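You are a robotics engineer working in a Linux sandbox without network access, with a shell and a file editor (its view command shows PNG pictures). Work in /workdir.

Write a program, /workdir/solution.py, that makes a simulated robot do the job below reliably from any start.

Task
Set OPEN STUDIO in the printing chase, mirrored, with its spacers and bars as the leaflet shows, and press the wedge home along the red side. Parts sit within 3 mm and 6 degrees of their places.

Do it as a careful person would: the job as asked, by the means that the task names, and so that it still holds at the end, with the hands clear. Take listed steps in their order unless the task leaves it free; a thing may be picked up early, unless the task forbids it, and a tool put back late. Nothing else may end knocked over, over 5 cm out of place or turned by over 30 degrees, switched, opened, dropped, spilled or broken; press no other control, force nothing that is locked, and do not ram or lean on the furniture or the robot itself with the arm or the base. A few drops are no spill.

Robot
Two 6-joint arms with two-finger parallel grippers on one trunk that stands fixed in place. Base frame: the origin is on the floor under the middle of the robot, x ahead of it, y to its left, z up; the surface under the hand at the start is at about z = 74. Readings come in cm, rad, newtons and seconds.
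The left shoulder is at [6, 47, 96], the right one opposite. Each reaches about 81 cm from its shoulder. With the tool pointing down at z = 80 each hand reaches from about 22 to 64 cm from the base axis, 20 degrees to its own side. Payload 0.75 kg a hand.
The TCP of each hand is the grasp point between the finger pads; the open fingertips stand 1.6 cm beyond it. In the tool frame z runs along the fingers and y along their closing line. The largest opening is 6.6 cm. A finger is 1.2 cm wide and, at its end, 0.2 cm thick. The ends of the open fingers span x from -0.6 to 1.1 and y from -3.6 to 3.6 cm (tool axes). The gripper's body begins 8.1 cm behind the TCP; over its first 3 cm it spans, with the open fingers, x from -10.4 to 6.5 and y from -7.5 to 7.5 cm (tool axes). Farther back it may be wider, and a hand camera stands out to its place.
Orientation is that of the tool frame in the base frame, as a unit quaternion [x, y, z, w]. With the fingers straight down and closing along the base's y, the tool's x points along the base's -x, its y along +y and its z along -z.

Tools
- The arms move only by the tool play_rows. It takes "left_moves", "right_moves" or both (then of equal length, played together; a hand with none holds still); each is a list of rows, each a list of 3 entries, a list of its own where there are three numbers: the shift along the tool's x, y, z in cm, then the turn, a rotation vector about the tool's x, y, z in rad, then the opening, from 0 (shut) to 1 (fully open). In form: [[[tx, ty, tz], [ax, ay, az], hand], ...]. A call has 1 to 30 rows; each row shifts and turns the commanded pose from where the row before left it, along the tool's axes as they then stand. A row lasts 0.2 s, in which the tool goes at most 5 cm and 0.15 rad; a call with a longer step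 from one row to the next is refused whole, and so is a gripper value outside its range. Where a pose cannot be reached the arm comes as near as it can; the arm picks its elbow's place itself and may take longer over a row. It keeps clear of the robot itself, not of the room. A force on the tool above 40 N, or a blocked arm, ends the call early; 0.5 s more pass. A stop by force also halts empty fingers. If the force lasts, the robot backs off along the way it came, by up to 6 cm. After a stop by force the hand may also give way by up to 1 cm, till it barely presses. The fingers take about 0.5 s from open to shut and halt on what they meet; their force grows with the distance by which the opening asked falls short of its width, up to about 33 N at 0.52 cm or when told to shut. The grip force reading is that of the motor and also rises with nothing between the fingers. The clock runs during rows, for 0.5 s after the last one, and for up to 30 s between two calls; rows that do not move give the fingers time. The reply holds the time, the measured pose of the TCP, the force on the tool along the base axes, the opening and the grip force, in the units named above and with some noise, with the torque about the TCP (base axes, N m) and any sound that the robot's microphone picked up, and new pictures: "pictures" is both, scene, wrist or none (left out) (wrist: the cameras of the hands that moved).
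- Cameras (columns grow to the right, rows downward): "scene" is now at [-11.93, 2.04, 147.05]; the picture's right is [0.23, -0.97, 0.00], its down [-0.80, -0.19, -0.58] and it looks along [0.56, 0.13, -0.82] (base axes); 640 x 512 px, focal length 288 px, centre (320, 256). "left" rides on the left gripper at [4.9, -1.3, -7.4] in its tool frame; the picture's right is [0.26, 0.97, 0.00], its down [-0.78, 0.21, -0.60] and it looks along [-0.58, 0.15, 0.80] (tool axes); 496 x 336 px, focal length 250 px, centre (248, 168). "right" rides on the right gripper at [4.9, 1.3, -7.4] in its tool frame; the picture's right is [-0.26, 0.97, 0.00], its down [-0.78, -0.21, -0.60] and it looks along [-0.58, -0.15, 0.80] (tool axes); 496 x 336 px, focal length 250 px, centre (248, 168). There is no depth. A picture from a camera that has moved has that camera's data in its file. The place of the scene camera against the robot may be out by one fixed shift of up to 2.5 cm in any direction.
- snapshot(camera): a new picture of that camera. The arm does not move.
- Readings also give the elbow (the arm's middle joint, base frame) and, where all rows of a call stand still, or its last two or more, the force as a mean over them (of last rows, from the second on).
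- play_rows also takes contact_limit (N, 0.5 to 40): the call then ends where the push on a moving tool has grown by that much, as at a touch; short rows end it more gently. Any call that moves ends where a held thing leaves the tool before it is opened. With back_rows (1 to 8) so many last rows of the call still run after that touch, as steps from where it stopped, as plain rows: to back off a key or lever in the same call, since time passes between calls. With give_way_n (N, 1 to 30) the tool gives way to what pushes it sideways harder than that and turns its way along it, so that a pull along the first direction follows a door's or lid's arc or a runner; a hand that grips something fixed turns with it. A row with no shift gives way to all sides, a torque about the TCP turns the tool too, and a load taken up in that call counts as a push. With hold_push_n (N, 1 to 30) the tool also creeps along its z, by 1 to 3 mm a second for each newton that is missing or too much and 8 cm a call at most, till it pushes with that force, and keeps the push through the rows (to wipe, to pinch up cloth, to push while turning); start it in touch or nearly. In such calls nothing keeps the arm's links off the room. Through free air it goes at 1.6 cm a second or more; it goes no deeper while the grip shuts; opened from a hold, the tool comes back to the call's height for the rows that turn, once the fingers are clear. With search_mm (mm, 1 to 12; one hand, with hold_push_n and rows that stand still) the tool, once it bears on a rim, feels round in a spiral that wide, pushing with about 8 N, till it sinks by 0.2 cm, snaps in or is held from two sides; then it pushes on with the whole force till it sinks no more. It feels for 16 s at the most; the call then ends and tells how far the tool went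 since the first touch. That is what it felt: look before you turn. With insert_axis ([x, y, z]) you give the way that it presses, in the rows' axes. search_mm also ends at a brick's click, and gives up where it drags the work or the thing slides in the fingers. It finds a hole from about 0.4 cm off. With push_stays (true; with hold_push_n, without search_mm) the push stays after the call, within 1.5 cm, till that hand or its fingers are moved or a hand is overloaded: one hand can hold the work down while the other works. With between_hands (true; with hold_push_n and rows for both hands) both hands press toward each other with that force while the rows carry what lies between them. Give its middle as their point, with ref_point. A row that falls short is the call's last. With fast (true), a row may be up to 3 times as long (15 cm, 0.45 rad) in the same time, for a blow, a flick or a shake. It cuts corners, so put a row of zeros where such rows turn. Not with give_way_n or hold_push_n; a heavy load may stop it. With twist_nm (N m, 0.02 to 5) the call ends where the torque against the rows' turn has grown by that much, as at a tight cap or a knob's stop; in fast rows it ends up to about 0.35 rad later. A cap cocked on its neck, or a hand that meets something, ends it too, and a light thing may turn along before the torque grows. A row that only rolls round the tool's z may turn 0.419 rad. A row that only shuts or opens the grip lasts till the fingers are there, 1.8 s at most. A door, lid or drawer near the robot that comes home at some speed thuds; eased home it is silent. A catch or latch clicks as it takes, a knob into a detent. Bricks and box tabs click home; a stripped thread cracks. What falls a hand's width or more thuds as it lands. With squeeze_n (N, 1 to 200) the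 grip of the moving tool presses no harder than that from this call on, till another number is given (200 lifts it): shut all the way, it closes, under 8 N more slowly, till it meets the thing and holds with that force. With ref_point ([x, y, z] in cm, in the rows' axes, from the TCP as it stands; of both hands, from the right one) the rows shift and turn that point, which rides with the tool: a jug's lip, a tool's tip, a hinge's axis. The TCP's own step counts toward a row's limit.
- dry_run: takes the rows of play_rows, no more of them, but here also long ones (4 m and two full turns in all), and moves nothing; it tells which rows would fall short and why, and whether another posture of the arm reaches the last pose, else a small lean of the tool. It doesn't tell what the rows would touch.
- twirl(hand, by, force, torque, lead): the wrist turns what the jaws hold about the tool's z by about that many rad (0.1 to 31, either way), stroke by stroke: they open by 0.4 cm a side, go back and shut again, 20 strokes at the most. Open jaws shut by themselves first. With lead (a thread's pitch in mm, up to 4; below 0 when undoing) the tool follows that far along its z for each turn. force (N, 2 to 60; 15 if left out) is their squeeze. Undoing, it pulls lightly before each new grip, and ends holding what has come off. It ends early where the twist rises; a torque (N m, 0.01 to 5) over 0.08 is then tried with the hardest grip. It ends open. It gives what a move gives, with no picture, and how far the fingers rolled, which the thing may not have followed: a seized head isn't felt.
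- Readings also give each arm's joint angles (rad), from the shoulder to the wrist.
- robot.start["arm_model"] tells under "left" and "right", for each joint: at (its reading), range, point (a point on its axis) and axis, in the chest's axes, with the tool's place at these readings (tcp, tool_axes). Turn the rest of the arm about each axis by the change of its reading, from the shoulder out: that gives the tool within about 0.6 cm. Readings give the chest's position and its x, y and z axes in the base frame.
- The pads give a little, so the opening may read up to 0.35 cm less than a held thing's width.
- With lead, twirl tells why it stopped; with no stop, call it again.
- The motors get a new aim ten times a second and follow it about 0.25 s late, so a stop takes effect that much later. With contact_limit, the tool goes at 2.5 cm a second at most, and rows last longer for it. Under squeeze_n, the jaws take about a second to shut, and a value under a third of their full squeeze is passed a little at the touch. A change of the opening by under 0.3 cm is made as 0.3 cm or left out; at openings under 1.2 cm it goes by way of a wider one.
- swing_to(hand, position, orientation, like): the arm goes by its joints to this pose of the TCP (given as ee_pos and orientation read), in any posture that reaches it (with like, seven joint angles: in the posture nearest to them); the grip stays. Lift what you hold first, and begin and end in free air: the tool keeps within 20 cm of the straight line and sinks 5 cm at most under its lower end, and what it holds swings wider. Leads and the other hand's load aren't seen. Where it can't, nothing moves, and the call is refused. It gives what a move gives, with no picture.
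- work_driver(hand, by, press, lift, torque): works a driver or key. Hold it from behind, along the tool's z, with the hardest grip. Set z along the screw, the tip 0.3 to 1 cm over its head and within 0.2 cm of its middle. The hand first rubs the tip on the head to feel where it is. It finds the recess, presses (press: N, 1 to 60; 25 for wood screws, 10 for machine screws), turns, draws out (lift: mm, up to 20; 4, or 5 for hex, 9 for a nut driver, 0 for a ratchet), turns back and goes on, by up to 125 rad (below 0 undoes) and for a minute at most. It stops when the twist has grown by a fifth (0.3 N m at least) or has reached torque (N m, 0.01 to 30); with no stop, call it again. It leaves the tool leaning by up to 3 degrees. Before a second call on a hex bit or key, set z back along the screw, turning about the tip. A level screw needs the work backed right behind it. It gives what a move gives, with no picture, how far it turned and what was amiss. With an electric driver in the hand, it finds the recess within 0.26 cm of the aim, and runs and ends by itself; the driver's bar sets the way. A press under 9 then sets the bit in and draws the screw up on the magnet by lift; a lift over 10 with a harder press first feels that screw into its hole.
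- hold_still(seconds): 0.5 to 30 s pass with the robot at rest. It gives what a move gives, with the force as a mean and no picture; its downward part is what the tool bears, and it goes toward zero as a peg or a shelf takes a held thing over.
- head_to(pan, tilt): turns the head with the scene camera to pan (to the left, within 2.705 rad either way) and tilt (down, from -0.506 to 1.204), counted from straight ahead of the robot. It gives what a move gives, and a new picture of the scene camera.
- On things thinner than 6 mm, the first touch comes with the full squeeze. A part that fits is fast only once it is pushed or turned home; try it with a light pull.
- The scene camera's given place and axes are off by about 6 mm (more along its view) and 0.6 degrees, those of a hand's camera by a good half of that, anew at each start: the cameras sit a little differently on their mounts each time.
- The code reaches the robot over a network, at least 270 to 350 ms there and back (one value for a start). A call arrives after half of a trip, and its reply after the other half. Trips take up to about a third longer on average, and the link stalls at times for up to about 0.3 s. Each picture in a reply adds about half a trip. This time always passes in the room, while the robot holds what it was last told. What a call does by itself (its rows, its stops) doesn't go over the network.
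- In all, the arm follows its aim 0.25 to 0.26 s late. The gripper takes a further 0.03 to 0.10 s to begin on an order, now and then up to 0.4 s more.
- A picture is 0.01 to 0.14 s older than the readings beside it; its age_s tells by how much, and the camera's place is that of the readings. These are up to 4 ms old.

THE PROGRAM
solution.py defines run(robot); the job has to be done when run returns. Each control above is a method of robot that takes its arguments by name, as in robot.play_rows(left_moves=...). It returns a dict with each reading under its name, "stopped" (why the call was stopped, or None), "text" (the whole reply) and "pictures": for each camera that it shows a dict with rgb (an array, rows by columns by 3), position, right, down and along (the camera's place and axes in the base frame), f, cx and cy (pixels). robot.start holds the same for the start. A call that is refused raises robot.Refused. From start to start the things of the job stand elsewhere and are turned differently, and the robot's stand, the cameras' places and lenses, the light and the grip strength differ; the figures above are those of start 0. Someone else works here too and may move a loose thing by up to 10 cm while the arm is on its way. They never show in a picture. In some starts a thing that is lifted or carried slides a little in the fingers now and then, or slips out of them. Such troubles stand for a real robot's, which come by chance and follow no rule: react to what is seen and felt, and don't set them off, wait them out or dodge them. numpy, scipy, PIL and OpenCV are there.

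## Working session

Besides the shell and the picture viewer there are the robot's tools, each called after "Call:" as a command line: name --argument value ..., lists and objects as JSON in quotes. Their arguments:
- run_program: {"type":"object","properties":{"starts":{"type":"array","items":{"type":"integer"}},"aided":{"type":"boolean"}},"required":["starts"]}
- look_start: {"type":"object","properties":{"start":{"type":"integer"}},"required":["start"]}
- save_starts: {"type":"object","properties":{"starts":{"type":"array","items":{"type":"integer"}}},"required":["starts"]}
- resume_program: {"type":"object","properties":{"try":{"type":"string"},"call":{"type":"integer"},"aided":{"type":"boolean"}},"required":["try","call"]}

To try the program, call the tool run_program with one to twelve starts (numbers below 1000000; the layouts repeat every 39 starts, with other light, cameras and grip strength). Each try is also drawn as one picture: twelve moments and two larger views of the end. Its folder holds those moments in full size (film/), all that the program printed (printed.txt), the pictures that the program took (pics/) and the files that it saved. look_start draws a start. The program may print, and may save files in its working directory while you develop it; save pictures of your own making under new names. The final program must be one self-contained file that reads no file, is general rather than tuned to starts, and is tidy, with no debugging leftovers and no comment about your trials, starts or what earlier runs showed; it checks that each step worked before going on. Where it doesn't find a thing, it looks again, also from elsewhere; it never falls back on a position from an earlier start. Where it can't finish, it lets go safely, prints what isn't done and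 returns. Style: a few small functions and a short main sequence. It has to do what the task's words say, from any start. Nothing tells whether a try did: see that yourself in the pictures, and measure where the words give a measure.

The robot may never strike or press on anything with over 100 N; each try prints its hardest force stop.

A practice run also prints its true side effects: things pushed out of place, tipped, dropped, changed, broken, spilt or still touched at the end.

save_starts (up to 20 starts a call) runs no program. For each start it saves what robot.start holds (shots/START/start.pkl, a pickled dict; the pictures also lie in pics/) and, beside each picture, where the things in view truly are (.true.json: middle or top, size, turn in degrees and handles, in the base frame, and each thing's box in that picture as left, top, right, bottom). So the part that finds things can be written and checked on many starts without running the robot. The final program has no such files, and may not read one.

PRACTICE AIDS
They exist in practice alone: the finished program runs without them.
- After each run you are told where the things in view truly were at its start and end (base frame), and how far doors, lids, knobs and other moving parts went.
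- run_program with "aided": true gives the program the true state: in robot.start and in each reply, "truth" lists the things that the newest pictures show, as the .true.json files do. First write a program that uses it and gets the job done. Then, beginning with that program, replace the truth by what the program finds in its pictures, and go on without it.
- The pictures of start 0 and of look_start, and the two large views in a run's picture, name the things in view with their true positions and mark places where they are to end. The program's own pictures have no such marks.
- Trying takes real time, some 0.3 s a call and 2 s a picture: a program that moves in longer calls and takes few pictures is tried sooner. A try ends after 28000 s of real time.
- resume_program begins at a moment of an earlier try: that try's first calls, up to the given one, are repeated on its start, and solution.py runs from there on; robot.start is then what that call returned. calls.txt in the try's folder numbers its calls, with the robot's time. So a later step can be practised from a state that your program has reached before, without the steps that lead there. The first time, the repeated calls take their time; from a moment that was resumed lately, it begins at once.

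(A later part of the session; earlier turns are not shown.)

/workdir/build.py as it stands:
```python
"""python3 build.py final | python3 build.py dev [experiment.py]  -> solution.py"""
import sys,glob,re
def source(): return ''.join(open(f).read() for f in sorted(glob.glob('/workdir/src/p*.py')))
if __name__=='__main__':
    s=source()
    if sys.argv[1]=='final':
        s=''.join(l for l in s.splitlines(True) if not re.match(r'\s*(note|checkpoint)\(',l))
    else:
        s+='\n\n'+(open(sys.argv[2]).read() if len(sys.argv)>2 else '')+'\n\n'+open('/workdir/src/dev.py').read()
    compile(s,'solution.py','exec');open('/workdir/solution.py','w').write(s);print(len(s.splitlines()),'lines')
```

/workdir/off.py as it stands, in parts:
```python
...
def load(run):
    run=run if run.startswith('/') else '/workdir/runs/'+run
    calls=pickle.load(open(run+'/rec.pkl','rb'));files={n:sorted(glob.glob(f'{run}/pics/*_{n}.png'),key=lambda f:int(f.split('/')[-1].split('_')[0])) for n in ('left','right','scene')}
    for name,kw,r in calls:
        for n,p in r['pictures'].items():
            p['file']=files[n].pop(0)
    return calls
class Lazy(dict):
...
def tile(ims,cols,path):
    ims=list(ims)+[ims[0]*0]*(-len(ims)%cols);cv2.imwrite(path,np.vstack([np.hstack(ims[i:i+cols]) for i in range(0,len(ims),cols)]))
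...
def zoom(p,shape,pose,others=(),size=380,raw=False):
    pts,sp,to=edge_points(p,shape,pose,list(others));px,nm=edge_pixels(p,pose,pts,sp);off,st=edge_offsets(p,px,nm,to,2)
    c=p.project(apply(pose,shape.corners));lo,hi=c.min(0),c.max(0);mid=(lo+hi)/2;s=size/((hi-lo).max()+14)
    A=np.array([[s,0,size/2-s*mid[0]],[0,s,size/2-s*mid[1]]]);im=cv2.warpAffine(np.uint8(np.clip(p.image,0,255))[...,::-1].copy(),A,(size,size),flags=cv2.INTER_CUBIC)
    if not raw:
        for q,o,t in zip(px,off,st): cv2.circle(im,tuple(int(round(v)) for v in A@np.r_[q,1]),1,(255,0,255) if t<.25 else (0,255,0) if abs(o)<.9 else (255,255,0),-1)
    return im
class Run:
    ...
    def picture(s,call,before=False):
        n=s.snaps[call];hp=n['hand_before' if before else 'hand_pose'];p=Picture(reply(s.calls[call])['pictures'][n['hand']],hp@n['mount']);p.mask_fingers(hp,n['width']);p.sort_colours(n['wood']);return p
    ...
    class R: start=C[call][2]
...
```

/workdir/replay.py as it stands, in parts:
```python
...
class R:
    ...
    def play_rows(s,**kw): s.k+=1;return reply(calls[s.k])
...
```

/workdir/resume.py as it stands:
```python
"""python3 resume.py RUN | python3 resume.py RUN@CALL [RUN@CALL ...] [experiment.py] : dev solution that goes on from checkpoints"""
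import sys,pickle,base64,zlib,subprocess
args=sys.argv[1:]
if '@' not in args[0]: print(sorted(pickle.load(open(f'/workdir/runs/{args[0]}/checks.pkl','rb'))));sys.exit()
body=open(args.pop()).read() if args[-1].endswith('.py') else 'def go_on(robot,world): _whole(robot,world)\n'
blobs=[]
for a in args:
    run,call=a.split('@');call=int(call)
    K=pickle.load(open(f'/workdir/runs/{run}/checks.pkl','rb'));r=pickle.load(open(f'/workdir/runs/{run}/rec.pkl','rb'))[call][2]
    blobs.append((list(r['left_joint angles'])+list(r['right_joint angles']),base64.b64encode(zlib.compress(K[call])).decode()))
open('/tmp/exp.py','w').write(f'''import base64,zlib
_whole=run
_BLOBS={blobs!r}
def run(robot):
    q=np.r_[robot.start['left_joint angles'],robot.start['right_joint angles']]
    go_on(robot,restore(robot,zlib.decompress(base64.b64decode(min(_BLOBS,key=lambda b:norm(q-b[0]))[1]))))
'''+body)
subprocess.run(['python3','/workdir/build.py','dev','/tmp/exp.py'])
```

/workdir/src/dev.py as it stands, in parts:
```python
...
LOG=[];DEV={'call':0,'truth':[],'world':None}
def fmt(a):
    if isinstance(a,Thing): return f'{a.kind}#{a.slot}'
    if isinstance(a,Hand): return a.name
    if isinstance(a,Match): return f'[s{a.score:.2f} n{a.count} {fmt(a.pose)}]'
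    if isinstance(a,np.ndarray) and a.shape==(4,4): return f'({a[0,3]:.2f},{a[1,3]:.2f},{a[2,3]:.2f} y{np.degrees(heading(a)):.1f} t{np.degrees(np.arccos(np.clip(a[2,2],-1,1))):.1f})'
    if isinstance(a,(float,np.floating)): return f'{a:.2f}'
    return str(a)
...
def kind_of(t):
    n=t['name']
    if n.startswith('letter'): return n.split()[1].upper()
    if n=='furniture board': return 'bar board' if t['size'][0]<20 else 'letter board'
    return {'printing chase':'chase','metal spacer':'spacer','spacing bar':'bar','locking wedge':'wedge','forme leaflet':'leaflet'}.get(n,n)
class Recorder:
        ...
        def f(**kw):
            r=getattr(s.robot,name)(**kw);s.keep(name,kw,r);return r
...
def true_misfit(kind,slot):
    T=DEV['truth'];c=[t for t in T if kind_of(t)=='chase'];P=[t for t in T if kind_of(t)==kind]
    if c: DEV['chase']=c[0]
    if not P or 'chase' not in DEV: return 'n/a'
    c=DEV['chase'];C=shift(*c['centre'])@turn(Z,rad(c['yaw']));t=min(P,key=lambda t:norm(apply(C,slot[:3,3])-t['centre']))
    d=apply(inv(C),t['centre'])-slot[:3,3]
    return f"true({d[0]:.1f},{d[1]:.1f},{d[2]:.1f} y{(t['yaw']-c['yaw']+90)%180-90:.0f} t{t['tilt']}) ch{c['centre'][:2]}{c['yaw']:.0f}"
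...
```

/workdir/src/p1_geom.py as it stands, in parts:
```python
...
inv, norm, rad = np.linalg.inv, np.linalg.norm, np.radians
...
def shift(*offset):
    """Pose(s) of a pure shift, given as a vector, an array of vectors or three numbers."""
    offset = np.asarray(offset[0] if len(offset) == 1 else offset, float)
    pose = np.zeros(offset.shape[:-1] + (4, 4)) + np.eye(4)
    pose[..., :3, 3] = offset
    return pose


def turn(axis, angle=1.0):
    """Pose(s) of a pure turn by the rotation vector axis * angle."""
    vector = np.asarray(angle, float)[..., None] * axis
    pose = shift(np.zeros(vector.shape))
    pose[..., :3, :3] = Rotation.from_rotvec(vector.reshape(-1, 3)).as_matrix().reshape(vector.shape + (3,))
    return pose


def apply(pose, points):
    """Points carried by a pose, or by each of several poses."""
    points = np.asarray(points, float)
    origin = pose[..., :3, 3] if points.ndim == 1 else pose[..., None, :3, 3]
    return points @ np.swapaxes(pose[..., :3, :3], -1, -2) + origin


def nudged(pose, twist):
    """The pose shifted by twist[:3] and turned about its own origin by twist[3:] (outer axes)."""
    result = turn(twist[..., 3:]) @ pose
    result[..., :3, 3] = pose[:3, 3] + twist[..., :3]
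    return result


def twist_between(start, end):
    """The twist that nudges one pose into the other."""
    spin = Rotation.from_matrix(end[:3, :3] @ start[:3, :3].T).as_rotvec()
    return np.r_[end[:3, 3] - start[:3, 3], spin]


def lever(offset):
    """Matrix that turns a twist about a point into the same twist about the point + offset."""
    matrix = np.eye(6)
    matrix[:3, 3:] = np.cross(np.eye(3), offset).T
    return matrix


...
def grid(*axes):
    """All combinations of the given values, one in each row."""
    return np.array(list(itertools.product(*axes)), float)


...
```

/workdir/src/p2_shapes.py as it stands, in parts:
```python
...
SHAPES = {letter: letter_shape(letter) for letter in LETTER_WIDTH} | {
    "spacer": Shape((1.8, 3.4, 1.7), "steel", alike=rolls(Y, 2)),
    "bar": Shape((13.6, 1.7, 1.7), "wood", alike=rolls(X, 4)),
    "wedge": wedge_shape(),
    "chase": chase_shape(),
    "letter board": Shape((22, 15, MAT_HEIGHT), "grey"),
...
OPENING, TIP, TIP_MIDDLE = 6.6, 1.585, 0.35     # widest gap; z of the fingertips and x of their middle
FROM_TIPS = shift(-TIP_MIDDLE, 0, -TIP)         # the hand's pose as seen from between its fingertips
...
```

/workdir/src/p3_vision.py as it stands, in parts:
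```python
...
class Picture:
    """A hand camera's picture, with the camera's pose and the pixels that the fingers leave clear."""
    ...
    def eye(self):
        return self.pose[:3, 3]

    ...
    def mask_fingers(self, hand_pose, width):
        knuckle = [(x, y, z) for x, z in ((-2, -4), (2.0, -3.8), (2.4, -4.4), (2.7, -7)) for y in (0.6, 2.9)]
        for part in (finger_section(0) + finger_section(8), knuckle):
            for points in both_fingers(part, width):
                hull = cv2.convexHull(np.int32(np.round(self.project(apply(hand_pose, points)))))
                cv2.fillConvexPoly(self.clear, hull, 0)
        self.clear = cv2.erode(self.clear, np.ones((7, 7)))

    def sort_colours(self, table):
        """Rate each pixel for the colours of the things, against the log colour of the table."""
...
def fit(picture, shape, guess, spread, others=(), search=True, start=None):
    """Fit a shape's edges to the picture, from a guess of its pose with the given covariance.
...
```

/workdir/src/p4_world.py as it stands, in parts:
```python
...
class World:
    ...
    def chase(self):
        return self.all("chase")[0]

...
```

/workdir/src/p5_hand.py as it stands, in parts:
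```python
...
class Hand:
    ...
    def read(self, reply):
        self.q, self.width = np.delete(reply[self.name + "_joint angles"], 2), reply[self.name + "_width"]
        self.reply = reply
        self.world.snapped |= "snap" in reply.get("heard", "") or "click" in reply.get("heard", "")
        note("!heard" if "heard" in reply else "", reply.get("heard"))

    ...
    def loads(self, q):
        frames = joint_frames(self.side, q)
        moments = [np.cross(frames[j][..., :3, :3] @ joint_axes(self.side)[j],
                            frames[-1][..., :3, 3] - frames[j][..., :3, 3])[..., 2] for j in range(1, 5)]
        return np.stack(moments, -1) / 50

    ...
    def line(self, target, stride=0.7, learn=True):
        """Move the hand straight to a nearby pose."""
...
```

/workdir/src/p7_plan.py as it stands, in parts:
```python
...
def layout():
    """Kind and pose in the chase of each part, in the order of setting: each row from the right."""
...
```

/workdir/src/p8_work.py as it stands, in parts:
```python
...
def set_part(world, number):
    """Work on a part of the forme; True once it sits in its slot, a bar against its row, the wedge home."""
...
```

```bash
cd /workdir && sed -n 1,215p src/p3_vision.py
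```

```text
# ---------------------------------------------------------------- fitting shapes to a picture

@dataclass
class Match:
    pose: np.ndarray
    score: float            # share of the visible edges that the picture bears out
    count: int              # edge points in view
    weight: np.ndarray      # information matrix of a twist of the pose
    pull: np.ndarray        # gradient that goes with it


class Picture:
    """A hand camera's picture, with the camera's pose and the pixels that the fingers leave clear."""

    def __init__(self, data, pose):
        self.pose, self.focal = pose, data["f"]
        self.centre = np.array([data["cx"], data["cy"]]) - 0.5
        self.image = cv2.GaussianBlur(np.float32(data["rgb"]), (0, 0), 0.6)
        self.log = np.log(self.image + 20)
        self.clear = np.zeros(self.image.shape[:2], np.float32)
        self.clear[3:-3, 3:-3] = 1
        self.colours, self.slopes = {"light": self.log[..., 0].copy()}, {}

    @property
    def eye(self):
        return self.pose[:3, 3]

    def project(self, points):
        local = (points - self.eye) @ self.pose[:3, :3]
        return local[..., :2] / np.maximum(local[..., 2:], 0.2) * self.focal + self.centre

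    def sample(self, layer, pixels):
        flat = np.float32(np.clip(pixels, -9, 9999))[(None,) * (3 - pixels.ndim)]
        values = cv2.remap(layer, flat, None, cv2.INTER_LINEAR) if flat.size else np.zeros(0)
        return values.reshape(pixels.shape[:-1] + layer.shape[2:])

    def mask_fingers(self, hand_pose, width):
        knuckle = [(x, y, z) for x, z in ((-2, -4), (2.0, -3.8), (2.4, -4.4), (2.7, -7)) for y in (0.6, 2.9)]
        for part in (finger_section(0) + finger_section(8), knuckle):
            for points in both_fingers(part, width):
                hull = cv2.convexHull(np.int32(np.round(self.project(apply(hand_pose, points)))))
                cv2.fillConvexPoly(self.clear, hull, 0)
        self.clear = cv2.erode(self.clear, np.ones((7, 7)))

    def sort_colours(self, table):
        """Rate each pixel for the colours of the things, against the log colour of the table."""
        red, green, blue = np.moveaxis(self.log - table, -1, 0)

        def ramp(value, low, high):
            return np.float32(np.clip((value - low) / (high - low), 0, 1))
        reddish, grey = ramp(red - green, 0.15, 0.4), ramp(blue - red, 0.1, 0.4) * ramp(red - green, 0.15, 0)
        self.colours |= {"red": reddish, "grey": grey, "frame": grey + 2 * reddish,
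                         "steel": 1.3 * ramp(blue, -0.45, 0.65) * ramp(blue - red, 0.05, 0.3),
                         "paper": ramp(blue - red, 0, 0.3),
                         "wood": ramp(red, -0.7, 0.3) * ramp(blue - red, 0.3, 0.1) * ramp(red - green, 0.35, 0.2),
                         "brown": ramp(red - green, 0.07, 0.15) * ramp(red - green, 0.45, 0.3) * ramp(red, -0.9, -0.5),
                         "dark": ramp(red, -0.25, -0.55) * ramp(red - green, 0.45, 0.3)}

    def slope(self, colour, blur):
        """Gradient of a colour's layer, scaled so that a step of one gives one."""
        if (colour, blur) not in self.slopes:
            soft = cv2.GaussianBlur(self.colours[colour], (0, 0), blur)
            self.slopes[colour, blur] = np.dstack(np.gradient(soft)[::-1]) * 2.5 * np.hypot(blur, 1)
        return self.slopes[colour, blur]

    def sees(self, points, solids):
        """Which points lie in the clear part of the picture with none of the solids in front."""
        seen = self.sample(self.clear, self.project(points)) > 0.99
        seen[seen] = ~solids.hide(self.eye, points[seen])
        return seen


class Solids:
    """The boxes of some shapes at their poses, for tests of sight and of clearance."""

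    def __init__(self, placed):
        boxes = [(inv(pose), box) for shape, pose in placed for box in shape.boxes]
        self.frames = np.array([frame for frame, _ in boxes]).reshape(-1, 4, 4)
        self.low, self.high = np.array([box for _, box in boxes]).reshape(-1, 2, 1, 3).swapaxes(0, 1)

    def hide(self, eye, points):
        origin = apply(self.frames, eye[None])
        rays = apply(self.frames, points) - origin + 1e-9
        a, b = (self.low + 0.03 - origin) / rays, (self.high - 0.03 - origin) / rays
        enter, leave = np.minimum(a, b).max(2), np.maximum(a, b).min(2)
        return ((enter < leave) & (enter < 1) & (leave > 0)).any(0)

    def distance(self, points):
        """Distance of each point from the nearest box; below zero inside one."""
        local = apply(self.frames, points)
        beyond = np.maximum(self.low - local, local - self.high)
        return (norm(np.maximum(beyond, 0), axis=2) + np.minimum(beyond.max(2), 0)).min(0, initial=99)


def edge_points(picture, shape, pose, others, spacing=4):
    """Visible points on a shape's edges, in its own frame, with their edges' directions and tones."""
    sight = apply(inv(pose), picture.eye) - shape.start
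    left, right = (sight * shape.left).sum(1), (sight * shape.right).sum(1)
    tone = shape.tone * (right < 0)
    if shape.colour_at(pose) in LIT:
        tone = 1.0 * (shape.left @ pose[2, :3] > 0.7) - (shape.right @ pose[2, :3] > 0.7)
    used = (left > np.maximum(right, 0)) & ((shape.tone >= 0) | (right < 0) | (tone != 0))
    start, span, tone = shape.start[used], (shape.end - shape.start)[used], tone[used]
    length = norm(picture.project(apply(pose, start + span)) - picture.project(apply(pose, start)), axis=1)
    counts = np.where(length > 3, np.clip((length - 2) // spacing, 1, 24), 0).astype(int)
    edge = np.repeat(np.arange(len(counts)), counts)
    along = (np.arange(len(edge)) - (np.cumsum(counts) - counts)[edge] + 1) / (counts[edge] + 1)
    points = start[edge] + along[:, None] * span[edge]
    seen = picture.sees(apply(pose, points), Solids(others + [(shape, pose)]))
    return points[seen], span[edge][seen], tone[edge][seen]


def edge_pixels(picture, pose, points, spans):
    """Pixels of edge points, and unit normals there that point to the left of the edges."""
    pixels = picture.project(apply(pose, points))
    along = picture.project(apply(pose, points + 0.01 * spans)) - pixels
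    return pixels, along[:, ::-1] * (1, -1) / (norm(along, axis=1, keepdims=True) + 1e-9)


def edge_offsets(picture, pixels, normals, tones, reach):
    """Distance along each normal to the likeliest sharp edge in the picture, and that edge's strength."""
    steps = np.arange(-reach - 3.5, reach + 3.6, 0.5)
    line = pixels[:, None] + steps[:, None] * normals[:, None]
    aside = (normals[:, ::-1] * (1.2, -1.2))[:, None]
    profile = sum(picture.sample(picture.image, line + k * aside) for k in (-1, 0, 1)) / 3
    change = profile[:, 2:] - profile[:, :-2]
    slope = norm(change, axis=2) * (change.sum(2) * tones[:, None] >= 0)
    before, peak, after = slope[:, 4:-6], slope[:, 5:-5], slope[:, 6:-4]
    sharpness = peak - np.minimum(slope[:, :-10], slope[:, 10:])
    strength = np.minimum(sharpness / (norm(profile[:, 6:-6], axis=2) + 40) / 0.06, 1)
    strength *= (peak > before) & (peak >= after) & (strength > 0.25)
    offset = (steps[6:-6] + 0.25 * (before - after) / np.minimum(before - 2 * peak + after, -1e-6)) * (strength > 0)
    best = np.arange(len(pixels)), (strength * np.exp(-1.4 * (offset / reach) ** 2)).argmax(1)
    return offset[best], strength[best]


def edge_jacobian(picture, pose, points, normals):
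    """Shift of each edge point along its normal, in pixels, for a twist of the pose."""
    arms = points @ pose[:3, :3].T
    local = (arms + pose[:3, 3] - picture.eye) @ picture.pose[:3, :3]
    slope = np.c_[normals, -(normals * local[:, :2]).sum(1) / local[:, 2]] * picture.focal / local[:, 2:]
    slope = slope @ picture.pose[:3, :3].T
    return np.c_[slope, np.cross(arms, slope)]


def point_shares(spans):
    """Weights for edge points by which the short edges of a long thing have a say, too."""
    shares = 1 / np.sqrt((spans[:, None] == spans).all(2).sum(1))
    return shares / shares.sum()


def outline_rating(picture, shape, poses, points, spans, tones, blur):
    """How well the steps in a shape's colour follow its outline, for each of several poses."""
    normals = np.float32(edge_pixels(picture, poses[0], points, spans)[1] * tones[:, None])
    pixels = np.clip(picture.project(apply(poses, points)) + 0.5, 0, np.array(picture.clear.shape[::-1]) - 1)
    column, row = np.moveaxis(pixels.astype(int), -1, 0)
    steps = (picture.slope(shape.colour_at(poses[0]), blur)[row, column] * normals).sum(2)
    return np.where(picture.clear[row, column], np.tanh(steps / 0.45), 0.15) @ point_shares(spans)


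def outline_points(picture, shape, pose, others):
    points, spans, tones = edge_points(picture, shape, pose, others, 5)
    chosen = np.nonzero(tones)[0]
    chosen = chosen[::1 + len(chosen) // 100]
    return points[chosen], spans[chosen], tones[chosen]


def coarse_search(picture, shape, guess, spread, others):
    """The pose, drawn with the given covariance, whose outline lies best on the picture's colours."""
    root, draws = np.linalg.cholesky(spread), np.zeros((1, 6))
    for scale, count in ((1.2, 900), (0.5, 40), (0.25, 30), (0.12, 30), (0.06, 20)):
        best = nudged(guess, root @ draws[0])
        points, spans, tones = outline_points(picture, shape, best, others)
        if len(points) < 6:
            break
        slopes = edge_jacobian(picture, best, points, edge_pixels(picture, best, points, spans)[1]) @ root
        blur = np.clip(2 ** np.round(np.log2(0.4 * scale * norm(slopes, axis=1).mean())), 1, 8)
        draws = np.r_[draws, np.repeat(draws, count, 0) + RANDOM.normal(0, scale, (count * len(draws), 6))]
        rating = outline_rating(picture, shape, nudged(guess, draws @ root.T), points, spans, tones, blur)
        draws = draws[np.argsort(0.004 * (draws ** 2).sum(1) - rating)[:10]]
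    return nudged(guess, root @ draws[0])


def fit(picture, shape, guess, spread, others=(), search=True, start=None):
    """Fit a shape's edges to the picture, from a guess of its pose with the given covariance.

    A seventh unknown takes up how far blur makes the bright side of each edge swell.
    """
    others, prior = list(others), np.diag([0, 0, 0, 0, 0, 0, 0.3 ** -2])
    prior[:6, :6] = inv(spread)
    pose = coarse_search(picture, shape, guess, spread, others) if search else guess if start is None else start
    for reach in (3, 3, 2, 2):
        points, spans, tones = edge_points(picture, shape, pose, others)
        if len(points) < 8:
            return Match(guess, 0.0, len(points), np.zeros((6, 6)), np.zeros(6))
        pixels, normals = edge_pixels(picture, pose, points, spans)
        offsets, strengths = edge_offsets(picture, pixels, normals, tones * (shape.colour_at(pose) == "light"), reach)
        slopes = np.c_[edge_jacobian(picture, pose, points, normals), tones]
        away, rest = np.r_[twist_between(guess, pose), 0], offsets
        for _ in range(4):
            trust = strengths / (1 + (rest / (0.3 * reach)) ** 2) * 4 / (1 + len(points) / 60)
            weight = slopes.T @ (slopes * trust[:, None])
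            step = np.linalg.solve(weight + prior, slopes.T @ (trust * offsets) - prior @ away)
            rest = offsets - slopes @ step
        pose = nudged(pose, step[:6])
    score = point_shares(spans) @ (np.minimum(2 * strengths, 1) * np.exp(-(rest / 1.1) ** 4))
    weight = weight[:6, :6] - np.outer(weight[6, :6], weight[6, :6]) / (weight[6, 6] + prior[6, 6])
    return Match(pose, score, len(points), weight, slopes[:, :6].T @ (trust * rest))


def glyph_likeness(picture, shape, pose, others=()):
    """Correlation of a letter's face with the picture; None if too little of the face shows."""
    rows, columns = shape.glyph.shape
```

```bash
cd /workdir && export OMP_NUM_THREADS=1; cat > an47.py <<'EOF'
from off import *
ims=[]
for run,call in (('030_start7',288),('030_start9',479),('030_start14',100),('030_start9',357)):
    r=Run(run);p=r.picture(call,True);n=r.snaps[call]
    kind=[t[0] for t in n['things'] if t[3]][0]
    for g,raw in ((n['grasp_before'],True),(n['grasp_before'],False),(n['grasp'],False)):
        ims.append(zoom(p,SHAPES[kind],n['hand_before']@g,size=330,raw=raw))
tile([ims[i] for i in (0,3,6,9,1,4,7,10,2,5,8,11)],4,'v/a.png')
EOF
python3 an47.py
```

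```text
(no output)
```

View /workdir/v/a.png

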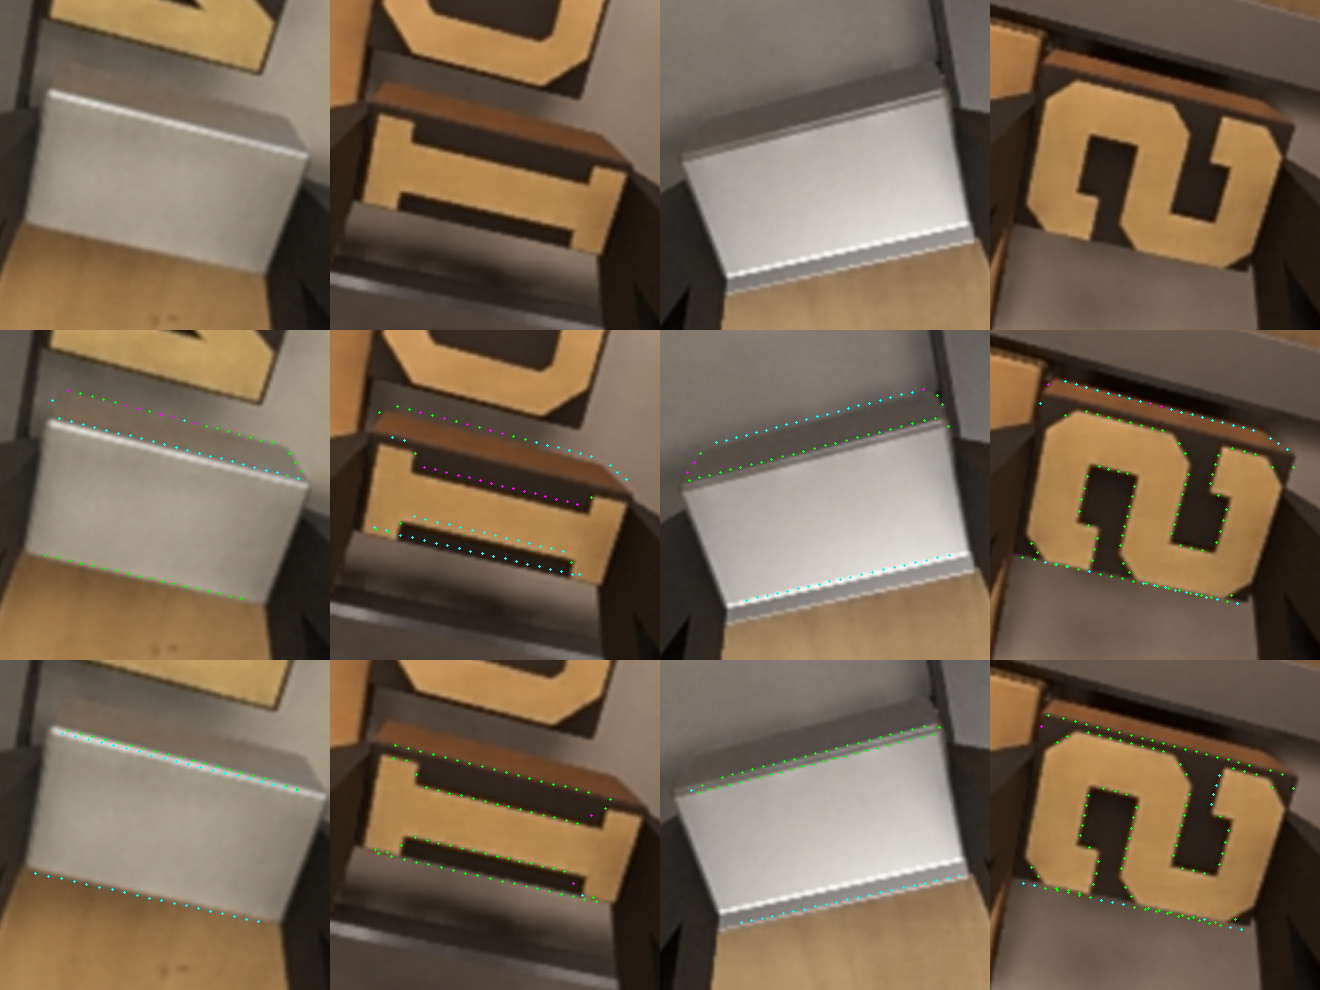

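```bash
cd /workdir && export OMP_NUM_THREADS=1; cat > an48.py <<'EOF'
import pickle,sys,glob,numpy as np
from off import *
data=[]
for run in sorted(glob.glob('runs/023_*')+glob.glob('runs/024_*')+glob.glob('runs/030_*')):
    r=Run(run[5:]);R=r.calls;first=None
    for call in sorted(r.snaps):
        n=r.snaps[call];held=[t for t in n['things'] if t[3]]
        if n['grasp'] is None or n['grasp_before'] is None or not held:
            continue
        new=first is None or not np.allclose(last,n['grasp_before']);last=n['grasp']
        if not new: continue
        first=n['grasp_before']
        T=R[call][2].get('truth') or []
        ch=[t for t in T if kind_of(t)=='chase'];C=[t[2] for t in n['things'] if t[0]=='chase'][0]
        kind=held[0][0];post=n['hand_pose']@n['grasp'];c=[t for t in T if kind_of(t)==kind]
        if not c: continue
        t=min(c,key=lambda t:norm(post[:3,3]-t['centre']));pt=None
        if ch and norm(post[:2,3]-C[:2,3])<9:
            Ct=shift(*ch[0]['centre'])@turn(Z,rad(ch[0]['yaw']));pt=apply(C@inv(Ct),t['centre'])
        data.append(dict(run=run[5:],call=call,kind=kind,hand=n['hand_pose'],mount=n['mount'],width=n['width'],wood=n['wood'],prior=first,old=n['grasp'],pic=dict(R[call][2]['pictures'][n['hand']]),at=pt,tilt=t['tilt']))
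pickle.dump(data,open('/workdir/loads.pkl','wb'));print(len(data))
EOF
python3 an48.py
cat > an49.py <<'EOF'
import pickle,sys,numpy as np
from off import *
D=pickle.load(open('loads.pkl','rb'))
def tilt(kind,a): return a if kind not in('spacer','bar') else abs((a+45)%90-45)
def errs(d,P):
    a=np.degrees(np.arccos(np.clip(P[2,2],-1,1)))
    return np.r_[P[:3,3]-d['at'] if d['at'] is not None else [np.nan]*3,abs(tilt(d['kind'],a)-tilt(d['kind'],d['tilt']))]
out=[]
for d in D:
    p=Picture(Lazy(d['pic']),d['hand']@d['mount']);p.mask_fingers(d['hand'],d['width']);p.sort_colours(d['wood'])
    shape,pose=SHAPES[d['kind']],d['hand']@d['prior']
    about=np.kron(np.eye(2),d['hand'][:3,:3])@lever(d['prior'][:3,3]-(TIP_MIDDLE,0,TIP))
    res=[]
    for sd in ((0.1,0.04,0.08,0.02,0.02,0.02),(0.45,0.04,0.45,0.05,0.15,0.03)):
        root=about*sd;k=1 if sd[0]<.2 else 3
        guesses=nudged(pose,grid(np.linspace(-1.5,1.5,2*k+1),(0,),(0,),(0,),(-1.5,0,1.5) if k>1 else (0,),(0,))@root.T)
        ms=[fit(p,shape,pose,root@root.T,search=False,start=g) for g in guesses]+[fit(p,shape,pose,root@root.T)]
        res.append([(m.score,m.count,np.linalg.solve(about,twist_between(pose,m.pose)),errs(d,m.pose)) for m in ms])
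    out.append((d['run'],d['call'],d['kind'],errs(d,pose),errs(d,d['hand']@d['old']),res))
pickle.dump(out,open('/tmp/loadfits.pkl','wb'))
EOF
time python3 an49.py
cat > an50.py <<'EOF'
import pickle,numpy as np
np.set_printoptions(precision=2,suppress=True,linewidth=200)
O=pickle.load(open('/tmp/loadfits.pkl','rb'))
rows=[]
for run,call,kind,e0,eo,(tight,loose) in O:
    t=max(tight,key=lambda m:m[0]);l=max(loose,key=lambda m:m[0])
    rows.append((run,call,kind,e0,eo,t,l))
for kinds in ('OPENSTUD','I',['spacer'],['bar'],['wedge']):
    r=[x for x in rows if x[2] in list(kinds)];f=lambda E:np.sqrt(np.nanmean(np.array(E)**2,0))
    print(kinds,len(r),'prior',f([x[3] for x in r]),'old',f([x[4] for x in r]),'tight',f([x[5][3] for x in r]),np.nanmean([x[5][3] for x in r],0),'score pct',np.percentile([x[5][0] for x in r],[0,5,20,50]))
for x in rows:
    e=x[5][3]
    if np.nansum(e[:3]**2)>.4**2 or e[3]>4 or x[6][0]-x[5][0]>.2: print(*x[:3],'prior',x[3],'tight %.2f %d'%x[5][:2],e,'loose %.2f %d'%x[6][:2],x[6][3])
EOF
python3 an50.py
```

```text
450
OPENSTUD 267 prior [0.06 0.09 0.1  1.89] old [0.06 0.08 0.06 1.54] tight [0.06 0.08 0.07 1.78] [-0.01  0.03  0.01  0.98] score pct [0.41 0.8  0.86 0.91]
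I 40 prior [0.06 0.11 0.11 1.04] old [0.06 0.14 0.19 2.12] tight [0.06 0.09 0.09 1.36] [-0.03  0.04 -0.03  0.84] score pct [0.59 0.78 0.85 0.93]
['spacer'] 64 prior [0.08 0.12 0.19 3.56] old [0.08 0.14 0.21 3.66] tight [0.08 0.12 0.18 3.05] [ 0.    0.03 -0.15  1.97] score pct [0.77 0.85 0.88 0.97]
['bar'] 49 prior [0.06 0.12 0.14 1.21] old [0.06 0.17 0.13 1.42] tight [0.05 0.13 0.11 0.93] [-0.03 -0.06 -0.09  0.63] score pct [0.76 0.85 0.9  0.94]
['wedge'] 30 prior [ 0.09  0.18  0.14 20.79] old [ 0.08  0.2   0.11 20.84] tight [ 0.08  0.2   0.11 20.72] [-0.06 -0.08 -0.02  4.31] score pct [0.75 0.79 0.85 0.95]
023_start22 364 S prior [0.05 0.02 0.01 0.33] tight 0.90 111 [ 0.01  0.18 -0.09  6.03] loose 0.92 111 [ 0.01  0.19 -0.1   6.66]
023_start22 398 S prior [ nan  nan  nan 1.19] tight 0.61 43 [ nan  nan  nan 0.66] loose 0.88 49 [ nan  nan  nan 1.01]
023_start22 416 S prior [ 0.02  0.08 -0.05  0.21] tight 0.92 117 [-0.02  0.18 -0.08  5.44] loose 0.85 117 [ 0.    0.1  -0.07  1.78]
023_start24 269 E prior [ 0.04 -0.03  0.05  4.55] tight 0.92 107 [ 0.03 -0.11  0.05  4.52] loose 0.93 107 [ 0.03 -0.13  0.06  3.26]
023_start24 334 spacer prior [-0.02  0.15 -0.12  8.67] tight 0.88 61 [-0.04  0.06 -0.19  7.46] loose 0.93 61 [-0.02 -0.06 -0.46  5.51]
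023_start3 210 O prior [  nan   nan   nan 10.63] tight 0.54 115 [ nan  nan  nan 8.13] loose 0.83 117 [ nan  nan  nan 0.94]
023_start3 226 O prior [  nan   nan   nan 10.44] tight 0.59 119 [ nan  nan  nan 7.27] loose 0.87 101 [ nan  nan  nan 0.08]
023_start3 344 O prior [  nan   nan   nan 10.74] tight 0.57 119 [ nan  nan  nan 8.81] loose 0.90 100 [ nan  nan  nan 0.22]
023_start35 187 O prior [ 0.06  0.01 -0.06  0.66] tight 0.81 111 [ 0.01  0.31 -0.06  5.  ] loose 0.88 111 [ 0.    0.33 -0.04  6.46]
023_start35 217 O prior [-0.03  0.29  0.    6.49] tight 0.91 116 [-0.08  0.34 -0.06  6.5 ] loose 0.91 116 [-0.08  0.34 -0.1   6.52]
024_start1 97 spacer prior [ 0.06 -0.12 -0.12  8.34] tight 0.88 40 [ 0.05 -0.06 -0.22  8.21] loose 0.94 59 [ 0.04 -0.09 -0.4   4.82]
024_start1 144 P prior [ 0.14 -0.24 -0.02  0.18] tight 0.87 106 [ 0.11  0.03 -0.07  5.06] loose 0.88 106 [ 0.12  0.03 -0.05  5.67]
024_start2 258 spacer prior [ 0.07 -0.01  0.01  7.34] tight 0.99 40 [0.08 0.01 0.   7.32] loose 0.99 40 [ 0.08  0.01 -0.02  7.06]
024_start3 221 N prior [0.08 0.01 0.75 1.73] tight 0.65 152 [ 0.1  -0.12  0.41  0.93] loose 0.83 145 [ 0.07 -0.02  0.07  1.65]
024_start3 255 spacer prior [  nan   nan   nan 10.98] tight 0.93 43 [nan nan nan 11.] loose 0.95 60 [nan nan nan 12.]
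024_start35 585 wedge prior [-0.12 -0.44 -0.13  0.85] tight 1.00 38 [-0.08 -0.45 -0.14  0.13] loose 1.00 37 [-0.08 -0.43 -0.16  0.1 ]
024_start36 141 P prior [ 0.04 -0.1   0.03  0.27] tight 0.92 110 [ 0.    0.07 -0.01  4.13] loose 0.92 110 [-0.    0.07  0.02  4.69]
024_start36 313 bar prior [-0.1  -0.58  0.24  3.59] tight 0.94 66 [-0.07 -0.56  0.    0.26] loose 0.94 66 [-0.07 -0.57  0.01  0.18]
024_start6 468 O prior [ nan  nan  nan 0.64] tight 0.41 133 [ nan  nan  nan 0.17] loose 0.92 147 [ nan  nan  nan 0.33]
030_start12 245 spacer prior [-0.02  0.06 -0.33  4.71] tight 1.00 41 [-0.01  0.05 -0.35  4.49] loose 1.00 38 [-0.03  0.12 -0.88  2.98]
030_start12 324 S prior [-0.14  0.01  0.07  0.58] tight 0.94 107 [-0.16  0.09  0.01  4.09] loose 0.95 107 [-0.16  0.09  0.01  4.66]
030_start14 537 I prior [ 0.05  0.14 -0.06  0.19] tight 0.88 82 [ 0.06  0.25 -0.26  5.42] loose 0.85 87 [ 0.04  0.04 -0.04  3.09]
030_start15 280 spacer prior [ 0.01 -0.07 -0.17  5.53] tight 1.00 45 [ 0.03 -0.01 -0.16  5.56] loose 1.00 45 [ 0.05 -0.04 -0.12  2.84]
030_start16 312 bar prior [-0.02 -0.01 -0.23  3.93] tight 0.98 31 [-0.04 -0.04 -0.15  4.33] loose 0.98 31 [-0.03 -0.04 -0.06  5.16]
030_start16 618 wedge prior [-0.1  -0.43  0.16  4.65] tight 0.97 35 [-0.08 -0.5   0.17  2.83] loose 0.98 35 [-0.07 -0.44  0.2   2.11]
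030_start4 271 spacer prior [ 0.05 -0.01 -0.21  8.95] tight 0.90 67 [ 0.05  0.13 -0.39  4.71] loose 1.00 46 [ 0.06  0.1  -0.25  0.43]
030_start7 121 spacer prior [-0.18  0.03 -0.02  5.33] tight 1.00 47 [-0.21  0.07 -0.05  4.91] loose 1.00 47 [-0.2   0.09 -0.07  3.71]
030_start8 192 O prior [ nan  nan  nan 6.51] tight 0.74 119 [ nan  nan  nan 6.39] loose 0.89 121 [ nan  nan  nan 0.51]
030_start8 303 E prior [ 0.   -0.19  0.12  8.67] tight 0.93 107 [-0.01 -0.12  0.07  8.35] loose 0.92 107 [-0.01 -0.12  0.06  7.83]
030_start8 532 U prior [-0.02 -0.04  0.04  0.26] tight 0.96 123 [-0.04  0.1  -0.04  4.52] loose 0.97 124 [-0.04  0.07 -0.05  3.21]
030_start9 163 P prior [0.09 0.01 0.03 0.35] tight 0.91 120 [ 0.07  0.06 -0.02  4.05] loose 0.89 118 [ 0.06  0.07 -0.03  4.36]
030_start9 256 spacer prior [ nan  nan  nan 7.72] tight 0.86 69 [ nan  nan  nan 9.31] loose 0.98 49 [ nan  nan  nan 8.06]
030_start9 357 S prior [-0.05 -0.09  0.02  0.27] tight 0.91 113 [-0.07  0.04 -0.08  5.29] loose 0.92 113 [-0.07  0.04 -0.09  5.72]
030_start9 684 wedge prior [   nan    nan    nan 113.69] tight 0.75 113 [  nan   nan   nan 113.4] loose 0.76 134 [   nan    nan    nan 114.01]
real	0m51.934s
user	0m51.437s
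sys	0m0.420s
```

```bash
cd /workdir && export OMP_NUM_THREADS=1; sed -i 's/for sd in ((0.1,0.04,0.08,0.02,0.02,0.02),/for sd in ((0.1,0.04,0.08,0.01,0.004,0.02),(0.1,0.04,0.08,0.015,0.01,0.02),/' an49.py && python3 an49.py && cat > an50.py <<'EOF'
import pickle,numpy as np
np.set_printoptions(precision=2,suppress=True,linewidth=200)
O=[o for o in pickle.load(open('/tmp/loadfits.pkl','rb')) if o[3][3]<50]
sd=np.array((0.12,0.05,0.1,0.025,0.025,0.025))
def choose(res,k,margin,w=.01):
    t=max(res[k],key=lambda m:m[0]-w*((m[2]/sd)**2).sum());l=max(res[2],key=lambda m:m[0]-w*((m[2]/sd/4)**2).sum())
    return (l,1) if l[0]>t[0]+margin and t[0]<.8 else (t,0)
f=lambda E:np.sqrt(np.nanmean(np.array(E)**2,0))
for kinds in ('OPENSTUD','I',['spacer'],['bar'],['wedge']):
    r=[x for x in O if x[2] in list(kinds)]
    print(kinds,len(r),'prior',f([x[3] for x in r]),'old',f([x[4] for x in r]))
    for k in (0,1):
        for margin in (.08,.15):
            c=[choose(x[5],k,margin) for x in r];E=np.array([m[3] for m,_ in c])
            print('   ',k,margin,f(E),'loose',sum(u for _,u in c),'bad',(E[:,3]>4).sum(),(np.nansum(E[:,:3]**2,1)>.16).sum(),np.percentile([m[0] for m,_ in c],[0,5,20]))
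for x in O:
    m,u=choose(x[5],0,.12);e=m[3]
    if np.nansum(e[:3]**2)>.4**2 or e[3]>4 or u: print(*x[:3],'prior',x[3],u,'%.2f %d'%m[:2],e,m[2])
EOF
python3 an50.py
```

```text
OPENSTUD 267 prior [0.06 0.09 0.1  1.89] old [0.06 0.08 0.06 1.54]
    0 0.08 [0.06 0.07 0.06 1.49] loose 29 bad 10 0 [0.73 0.8  0.86]
    0 0.15 [0.06 0.07 0.06 1.39] loose 17 bad 9 0 [0.71 0.78 0.85]
    1 0.08 [0.06 0.07 0.05 1.32] loose 17 bad 6 0 [0.72 0.8  0.86]
    1 0.15 [0.06 0.07 0.06 1.26] loose 11 bad 6 0 [0.69 0.8  0.86]
I 40 prior [0.06 0.11 0.11 1.04] old [0.06 0.14 0.19 2.12]
    0 0.08 [0.06 0.12 0.19 1.5 ] loose 5 bad 1 2 [0.75 0.78 0.87]
    0 0.15 [0.06 0.08 0.08 0.99] loose 1 bad 0 0 [0.72 0.75 0.83]
    1 0.08 [0.06 0.11 0.18 1.5 ] loose 5 bad 1 2 [0.75 0.78 0.86]
    1 0.15 [0.06 0.07 0.08 0.98] loose 1 bad 0 0 [0.73 0.75 0.83]
['spacer'] 64 prior [0.08 0.12 0.19 3.56] old [0.08 0.14 0.21 3.66]
    0 0.08 [0.08 0.11 0.17 3.13] loose 8 bad 9 0 [0.76 0.84 0.89]
    0 0.15 [0.08 0.11 0.17 3.16] loose 5 bad 9 0 [0.75 0.78 0.88]
    1 0.08 [0.08 0.12 0.18 3.22] loose 3 bad 11 1 [0.77 0.81 0.89]
    1 0.15 [0.08 0.12 0.18 3.22] loose 3 bad 11 1 [0.77 0.81 0.89]
['bar'] 49 prior [0.06 0.12 0.14 1.21] old [0.06 0.17 0.13 1.42]
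    0 0.08 [0.06 0.14 0.12 1.04] loose 2 bad 0 1 [0.77 0.82 0.88]
    0 0.15 [0.06 0.14 0.12 1.06] loose 1 bad 0 1 [0.73 0.81 0.88]
    1 0.08 [0.05 0.14 0.11 0.97] loose 1 bad 1 1 [0.73 0.85 0.9 ]
    1 0.15 [0.05 0.14 0.11 0.97] loose 1 bad 1 1 [0.73 0.85 0.9 ]
['wedge'] 29 prior [0.09 0.18 0.14 1.12] old [0.08 0.2  0.11 0.9 ]
    0 0.08 [0.08 0.23 0.11 1.07] loose 0 bad 1 3 [0.77 0.81 0.84]
    0 0.15 [0.08 0.23 0.11 1.07] loose 0 bad 1 3 [0.77 0.81 0.84]
    1 0.08 [0.08 0.21 0.11 0.95] loose 0 bad 0 3 [0.77 0.81 0.85]
    1 0.15 [0.08 0.21 0.11 0.95] loose 0 bad 0 3 [0.77 0.81 0.85]
023_start22 364 S prior [0.05 0.02 0.01 0.33] 1 0.92 111 [ 0.01  0.19 -0.1   6.66] [-0.17  0.03  0.09 -0.   -0.12  0.01]
023_start22 398 S prior [ nan  nan  nan 1.19] 1 0.88 49 [ nan  nan  nan 3.13] [ 0.6  -0.04 -0.82 -0.08 -0.04  0.01]
023_start22 514 I prior [ nan  nan  nan 0.32] 1 0.87 82 [ nan  nan  nan 3.83] [-0.03 -0.   -0.06 -0.   -0.07 -0.  ]
023_start24 269 E prior [ 0.04 -0.03  0.05  4.55] 0 0.92 107 [ 0.03 -0.11  0.05  4.55] [-0.08 -0.01 -0.04 -0.   -0.    0.  ]
023_start24 334 spacer prior [-0.02  0.15 -0.12  8.67] 0 0.86 60 [-0.04  0.1  -0.15  8.7 ] [-0.06 -0.02  0.01 -0.   -0.   -0.  ]
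023_start24 447 T prior [-0.15  0.31 -0.16  4.35] 1 0.84 91 [-0.13 -0.02  0.07  3.39] [ 0.32 -0.01 -0.18 -0.    0.14  0.01]
023_start3 210 O prior [  nan   nan   nan 10.63] 1 0.83 117 [ nan  nan  nan 0.94] [ 0.2   0.01 -0.24 -0.03  0.17 -0.01]
023_start3 226 O prior [  nan   nan   nan 10.44] 1 0.87 101 [ nan  nan  nan 0.07] [ 0.29  0.03  0.03 -0.05  0.2  -0.01]
023_start3 344 O prior [  nan   nan   nan 10.74] 1 0.90 100 [ nan  nan  nan 0.22] [ 0.15  0.02 -0.03 -0.03  0.19 -0.01]
023_start3 429 O prior [ nan  nan  nan 6.87] 1 0.91 99 [ nan  nan  nan 0.08] [ 0.12  0.02 -0.12 -0.02  0.12 -0.  ]
023_start35 187 O prior [ 0.06  0.01 -0.06  0.66] 1 0.88 111 [ 0.    0.33 -0.04  6.46] [-0.24  0.04 -0.09 -0.01 -0.13 -0.01]
023_start35 217 O prior [-0.03  0.29  0.    6.49] 0 0.91 116 [-0.08  0.34 -0.06  6.49] [-0.08  0.04  0.04  0.    0.   -0.  ]
024_start0 384 T prior [ nan  nan  nan 4.59] 0 0.98 99 [ nan  nan  nan 4.51] [ 0.02  0.01 -0.06 -0.01 -0.    0.01]
024_start1 97 spacer prior [ 0.06 -0.12 -0.12  8.34] 0 0.91 40 [ 0.05 -0.06 -0.23  8.42] [-0.11  0.02  0.08  0.    0.    0.01]
024_start2 258 spacer prior [ 0.07 -0.01  0.01  7.34] 0 0.99 40 [0.08 0.01 0.   7.44] [ 0.01 -0.    0.01  0.   -0.   -0.01]
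024_start23 137 spacer prior [ 0.04 -0.15 -0.12  6.49] 1 1.00 69 [ 0.04 -0.   -0.05  0.85] [-0.09  0.   -0.09  0.01 -0.11 -0.  ]
024_start3 221 N prior [0.08 0.01 0.75 1.73] 1 0.83 145 [ 0.07 -0.02  0.07  1.65] [-0.22  0.01  0.65  0.   -0.07  0.01]
024_start3 255 spacer prior [  nan   nan   nan 10.98] 0 0.93 43 [  nan   nan   nan 10.99] [ 0.07 -0.02  0.01 -0.   -0.   -0.  ]
024_start3 499 I prior [-0.05 -0.11 -0.07  3.87] 1 0.91 74 [-0.05  0.2  -0.46  3.21] [-0.34  0.01  0.28  0.02 -0.13 -0.  ]
024_start35 319 S prior [-0.04 -0.    0.06  0.25] 1 0.95 81 [-0.06 -0.09  0.07  3.03] [ 0.08  0.01 -0.01 -0.01  0.05 -0.01]
024_start35 464 O prior [0.04 0.01 0.02 0.37] 1 0.84 95 [ 0.    0.12 -0.07  1.41] [-0.1   0.04  0.08 -0.   -0.03  0.  ]
024_start35 585 wedge prior [-0.12 -0.44 -0.13  0.85] 0 0.98 37 [-0.08 -0.5  -0.12  0.67] [-0.06  0.05  0.01  0.01 -0.   -0.  ]
024_start36 93 spacer prior [-0.16  0.11 -0.18  2.51] 1 0.90 63 [-0.14 -0.02 -0.02  0.06] [ 0.04 -0.02 -0.2   0.01  0.06  0.01]
024_start36 313 bar prior [-0.1  -0.58  0.24  3.59] 1 0.94 66 [-0.07 -0.57  0.01  0.18] [-0.03 -0.02 -0.04 -0.    0.06  0.  ]
024_start6 95 spacer prior [ 0.07 -0.03 -0.1   3.93] 1 0.99 73 [ 0.05 -0.12 -0.12  0.94] [-0.05 -0.03  0.01 -0.03 -0.11 -0.01]
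024_start6 468 O prior [ nan  nan  nan 0.64] 1 0.92 147 [ nan  nan  nan 0.32] [ 0.39  0.03  0.26 -0.02 -0.02  0.01]
030_start10 146 O prior [-0.01 -0.09 -0.06  5.08] 1 0.88 117 [ 0.01  0.03 -0.01  0.06] [ 0.08  0.01 -0.04 -0.01  0.09  0.01]
030_start10 411 U prior [0.01 0.16 0.05 2.59] 1 0.86 111 [ 0.02  0.03 -0.    0.09] [-0.12  0.01  0.05 -0.   -0.06 -0.  ]
030_start11 272 spacer prior [ 0.08  0.14 -0.07  3.66] 1 0.93 69 [ 0.08  0.24 -0.14  0.67] [-0.08 -0.    0.07 -0.   -0.08  0.01]
030_start12 245 spacer prior [-0.02  0.06 -0.33  4.71] 0 1.00 41 [-0.02  0.05 -0.35  4.72] [ 0.   -0.01  0.03 -0.    0.    0.02]
030_start13 166 E prior [ 0.04  0.01 -0.04  0.29] 1 0.89 91 [ 0.04 -0.14  0.14  2.96] [ 0.14 -0.01 -0.18  0.01  0.05  0.  ]
030_start13 296 S prior [-0.16 -0.02  0.08  4.83] 0 0.88 114 [-0.19 -0.01  0.07  4.51] [-0.01  0.03  0.01  0.   -0.   -0.  ]
030_start14 184 P prior [-0.06  0.11 -0.06  0.52] 1 0.94 130 [-0.05  0.03  0.08  2.84] [ 0.09 -0.01 -0.11  0.01  0.05  0.01]
030_start14 412 T prior [ 0.    0.27 -0.06  3.74] 1 0.86 106 [-0.   -0.1   0.02  2.79] [ 0.35 -0.01 -0.01 -0.02  0.11  0.01]
030_start14 537 I prior [ 0.05  0.14 -0.06  0.19] 1 0.85 87 [ 0.04  0.04 -0.04  3.09] [ 0.07  0.01  0.    0.01  0.06 -0.  ]
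030_start14 846 I prior [ nan  nan  nan 0.21] 1 0.75 101 [ nan  nan  nan 0.25] [ 0.04  0.   -0.16  0.16 -0.01 -0.02]
030_start15 280 spacer prior [ 0.01 -0.07 -0.17  5.53] 0 0.99 45 [ 0.02 -0.01 -0.17  5.4 ] [ 0.06  0.01  0.03 -0.01 -0.    0.02]
030_start16 618 wedge prior [-0.1  -0.43  0.16  4.65] 0 0.97 36 [-0.09 -0.65  0.13  4.42] [ 0.21 -0.01  0.06  0.01  0.    0.02]
030_start4 271 spacer prior [ 0.05 -0.01 -0.21  8.95] 1 1.00 67 [ 0.06  0.08 -0.24  1.81] [-0.06 -0.01  0.01  0.01 -0.12  0.01]
030_start4 343 S prior [ 0.   -0.1   0.08  3.62] 1 0.96 94 [ 0.02 -0.03  0.04  0.18] [0.06 0.02 0.02 0.   0.07 0.  ]
030_start4 553 wedge prior [-0.03 -0.3  -0.28  0.01] 0 0.82 46 [ 0.02 -0.36 -0.21  0.1 ] [-0.07  0.06 -0.06  0.01 -0.   -0.  ]
030_start5 373 U prior [-0.03  0.08  0.05  2.71] 1 0.94 108 [-0.02  0.02  0.02  0.45] [-0.04  0.01  0.04 -0.01 -0.05 -0.  ]
030_start7 121 spacer prior [-0.18  0.03 -0.02  5.33] 0 1.00 47 [-0.21  0.07 -0.05  5.15] [ 0.03 -0.04  0.04 -0.   -0.   -0.  ]
030_start7 513 O prior [ nan  nan  nan 4.58] 0 0.95 119 [ nan  nan  nan 4.08] [ 0.01 -0.02 -0.   -0.01 -0.    0.01]
030_start8 192 O prior [ nan  nan  nan 6.51] 1 0.89 121 [ nan  nan  nan 0.51] [ 0.22  0.03 -0.18  0.01  0.11 -0.  ]
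030_start8 208 O prior [ nan  nan  nan 4.56] 1 1.00 99 [ nan  nan  nan 0.38] [ 0.18  0.01 -0.16  0.02  0.07 -0.01]
030_start8 303 E prior [ 0.   -0.19  0.12  8.67] 0 0.92 107 [-0.   -0.13  0.07  8.71] [ 0.03 -0.01  0.07  0.    0.    0.  ]
030_start8 532 U prior [-0.02 -0.04  0.04  0.26] 1 0.97 124 [-0.04  0.07 -0.05  3.18] [-0.11  0.02  0.06 -0.   -0.06 -0.  ]
030_start9 101 spacer prior [-0.13 -0.09 -0.22  7.74] 1 1.00 44 [-0.13 -0.03 -0.16  5.62] [ 0.08 -0.01 -0.04 -0.03 -0.03 -0.02]
030_start9 256 spacer prior [ nan  nan  nan 7.72] 1 0.98 49 [ nan  nan  nan 8.06] [ 0.31 -0.06  0.21 -0.01 -0.01 -0.01]
030_start9 357 S prior [-0.05 -0.09  0.02  0.27] 1 0.92 113 [-0.07  0.04 -0.09  5.72] [-0.14  0.02  0.09  0.   -0.1  -0.  ]
```

```bash
cd /workdir && export OMP_NUM_THREADS=1; python3 resume.py 030_start11; cat > e10.py <<'EOF'
def peek(hand,label):
    r=hand.robot.play_rows(**{hand.name+"_moves":[[[0,0,0],[0,0,0],hand.opening/OPENING]]},pictures="wrist");hand.read(r)
    C=hand.world.chase.pose
    print(label,true_misfit('I',layout()[11][1]),fmt(inv(C)@hand.pose@inv(FROM_TIPS)),r[hand.name+'_wrist_force'],hand.width)
_release=Hand.release;_ease=Hand.ease;_rise=Hand.rise
def ease(s,o):
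    if s.held and s.held.kind=='I': peek(s,'pushed')
    _ease(s,o)
def release(s,more):
    i=s.held.kind=='I'
    if i: peek(s,'eased')
    _release(s,more)
    if i:
        peek(s,'released')
        for k in range(3):
            s.line(shift(0.6*Z)@s.pose,learn=False);peek(s,'rise')
Hand.release=release;Hand.ease=ease
def go_on(robot,world):
    set_part(world,11)
    print(LOG[-1])
EOF
python3 resume.py 030_start13@378 030_start11@461 e10.py
```

```text
[87, 100, 110, 136, 160, 188, 213, 235, 258, 284, 315, 328, 333, 337, 358, 380, 410, 434, 458, 467, 492, 496, 506, 508, 522, 541, 562, 598, 616, 619, 621, 652, 675, 687, 711, 725]Traceback (most recent call last):
  File "/workdir/resume.py", line 10, in <module>
    blobs.append((list(r['left_joint angles'])+list(r['right_joint angles']),base64.b64encode(zlib.compress(K[call])).decode()))
                                                                                                            ~^^^^^^
KeyError: 461
```

```bash
cd /workdir && export OMP_NUM_THREADS=1; python3 resume.py 030_start13@378 030_start11@467 e10.py
```

```text
2290 lines
```

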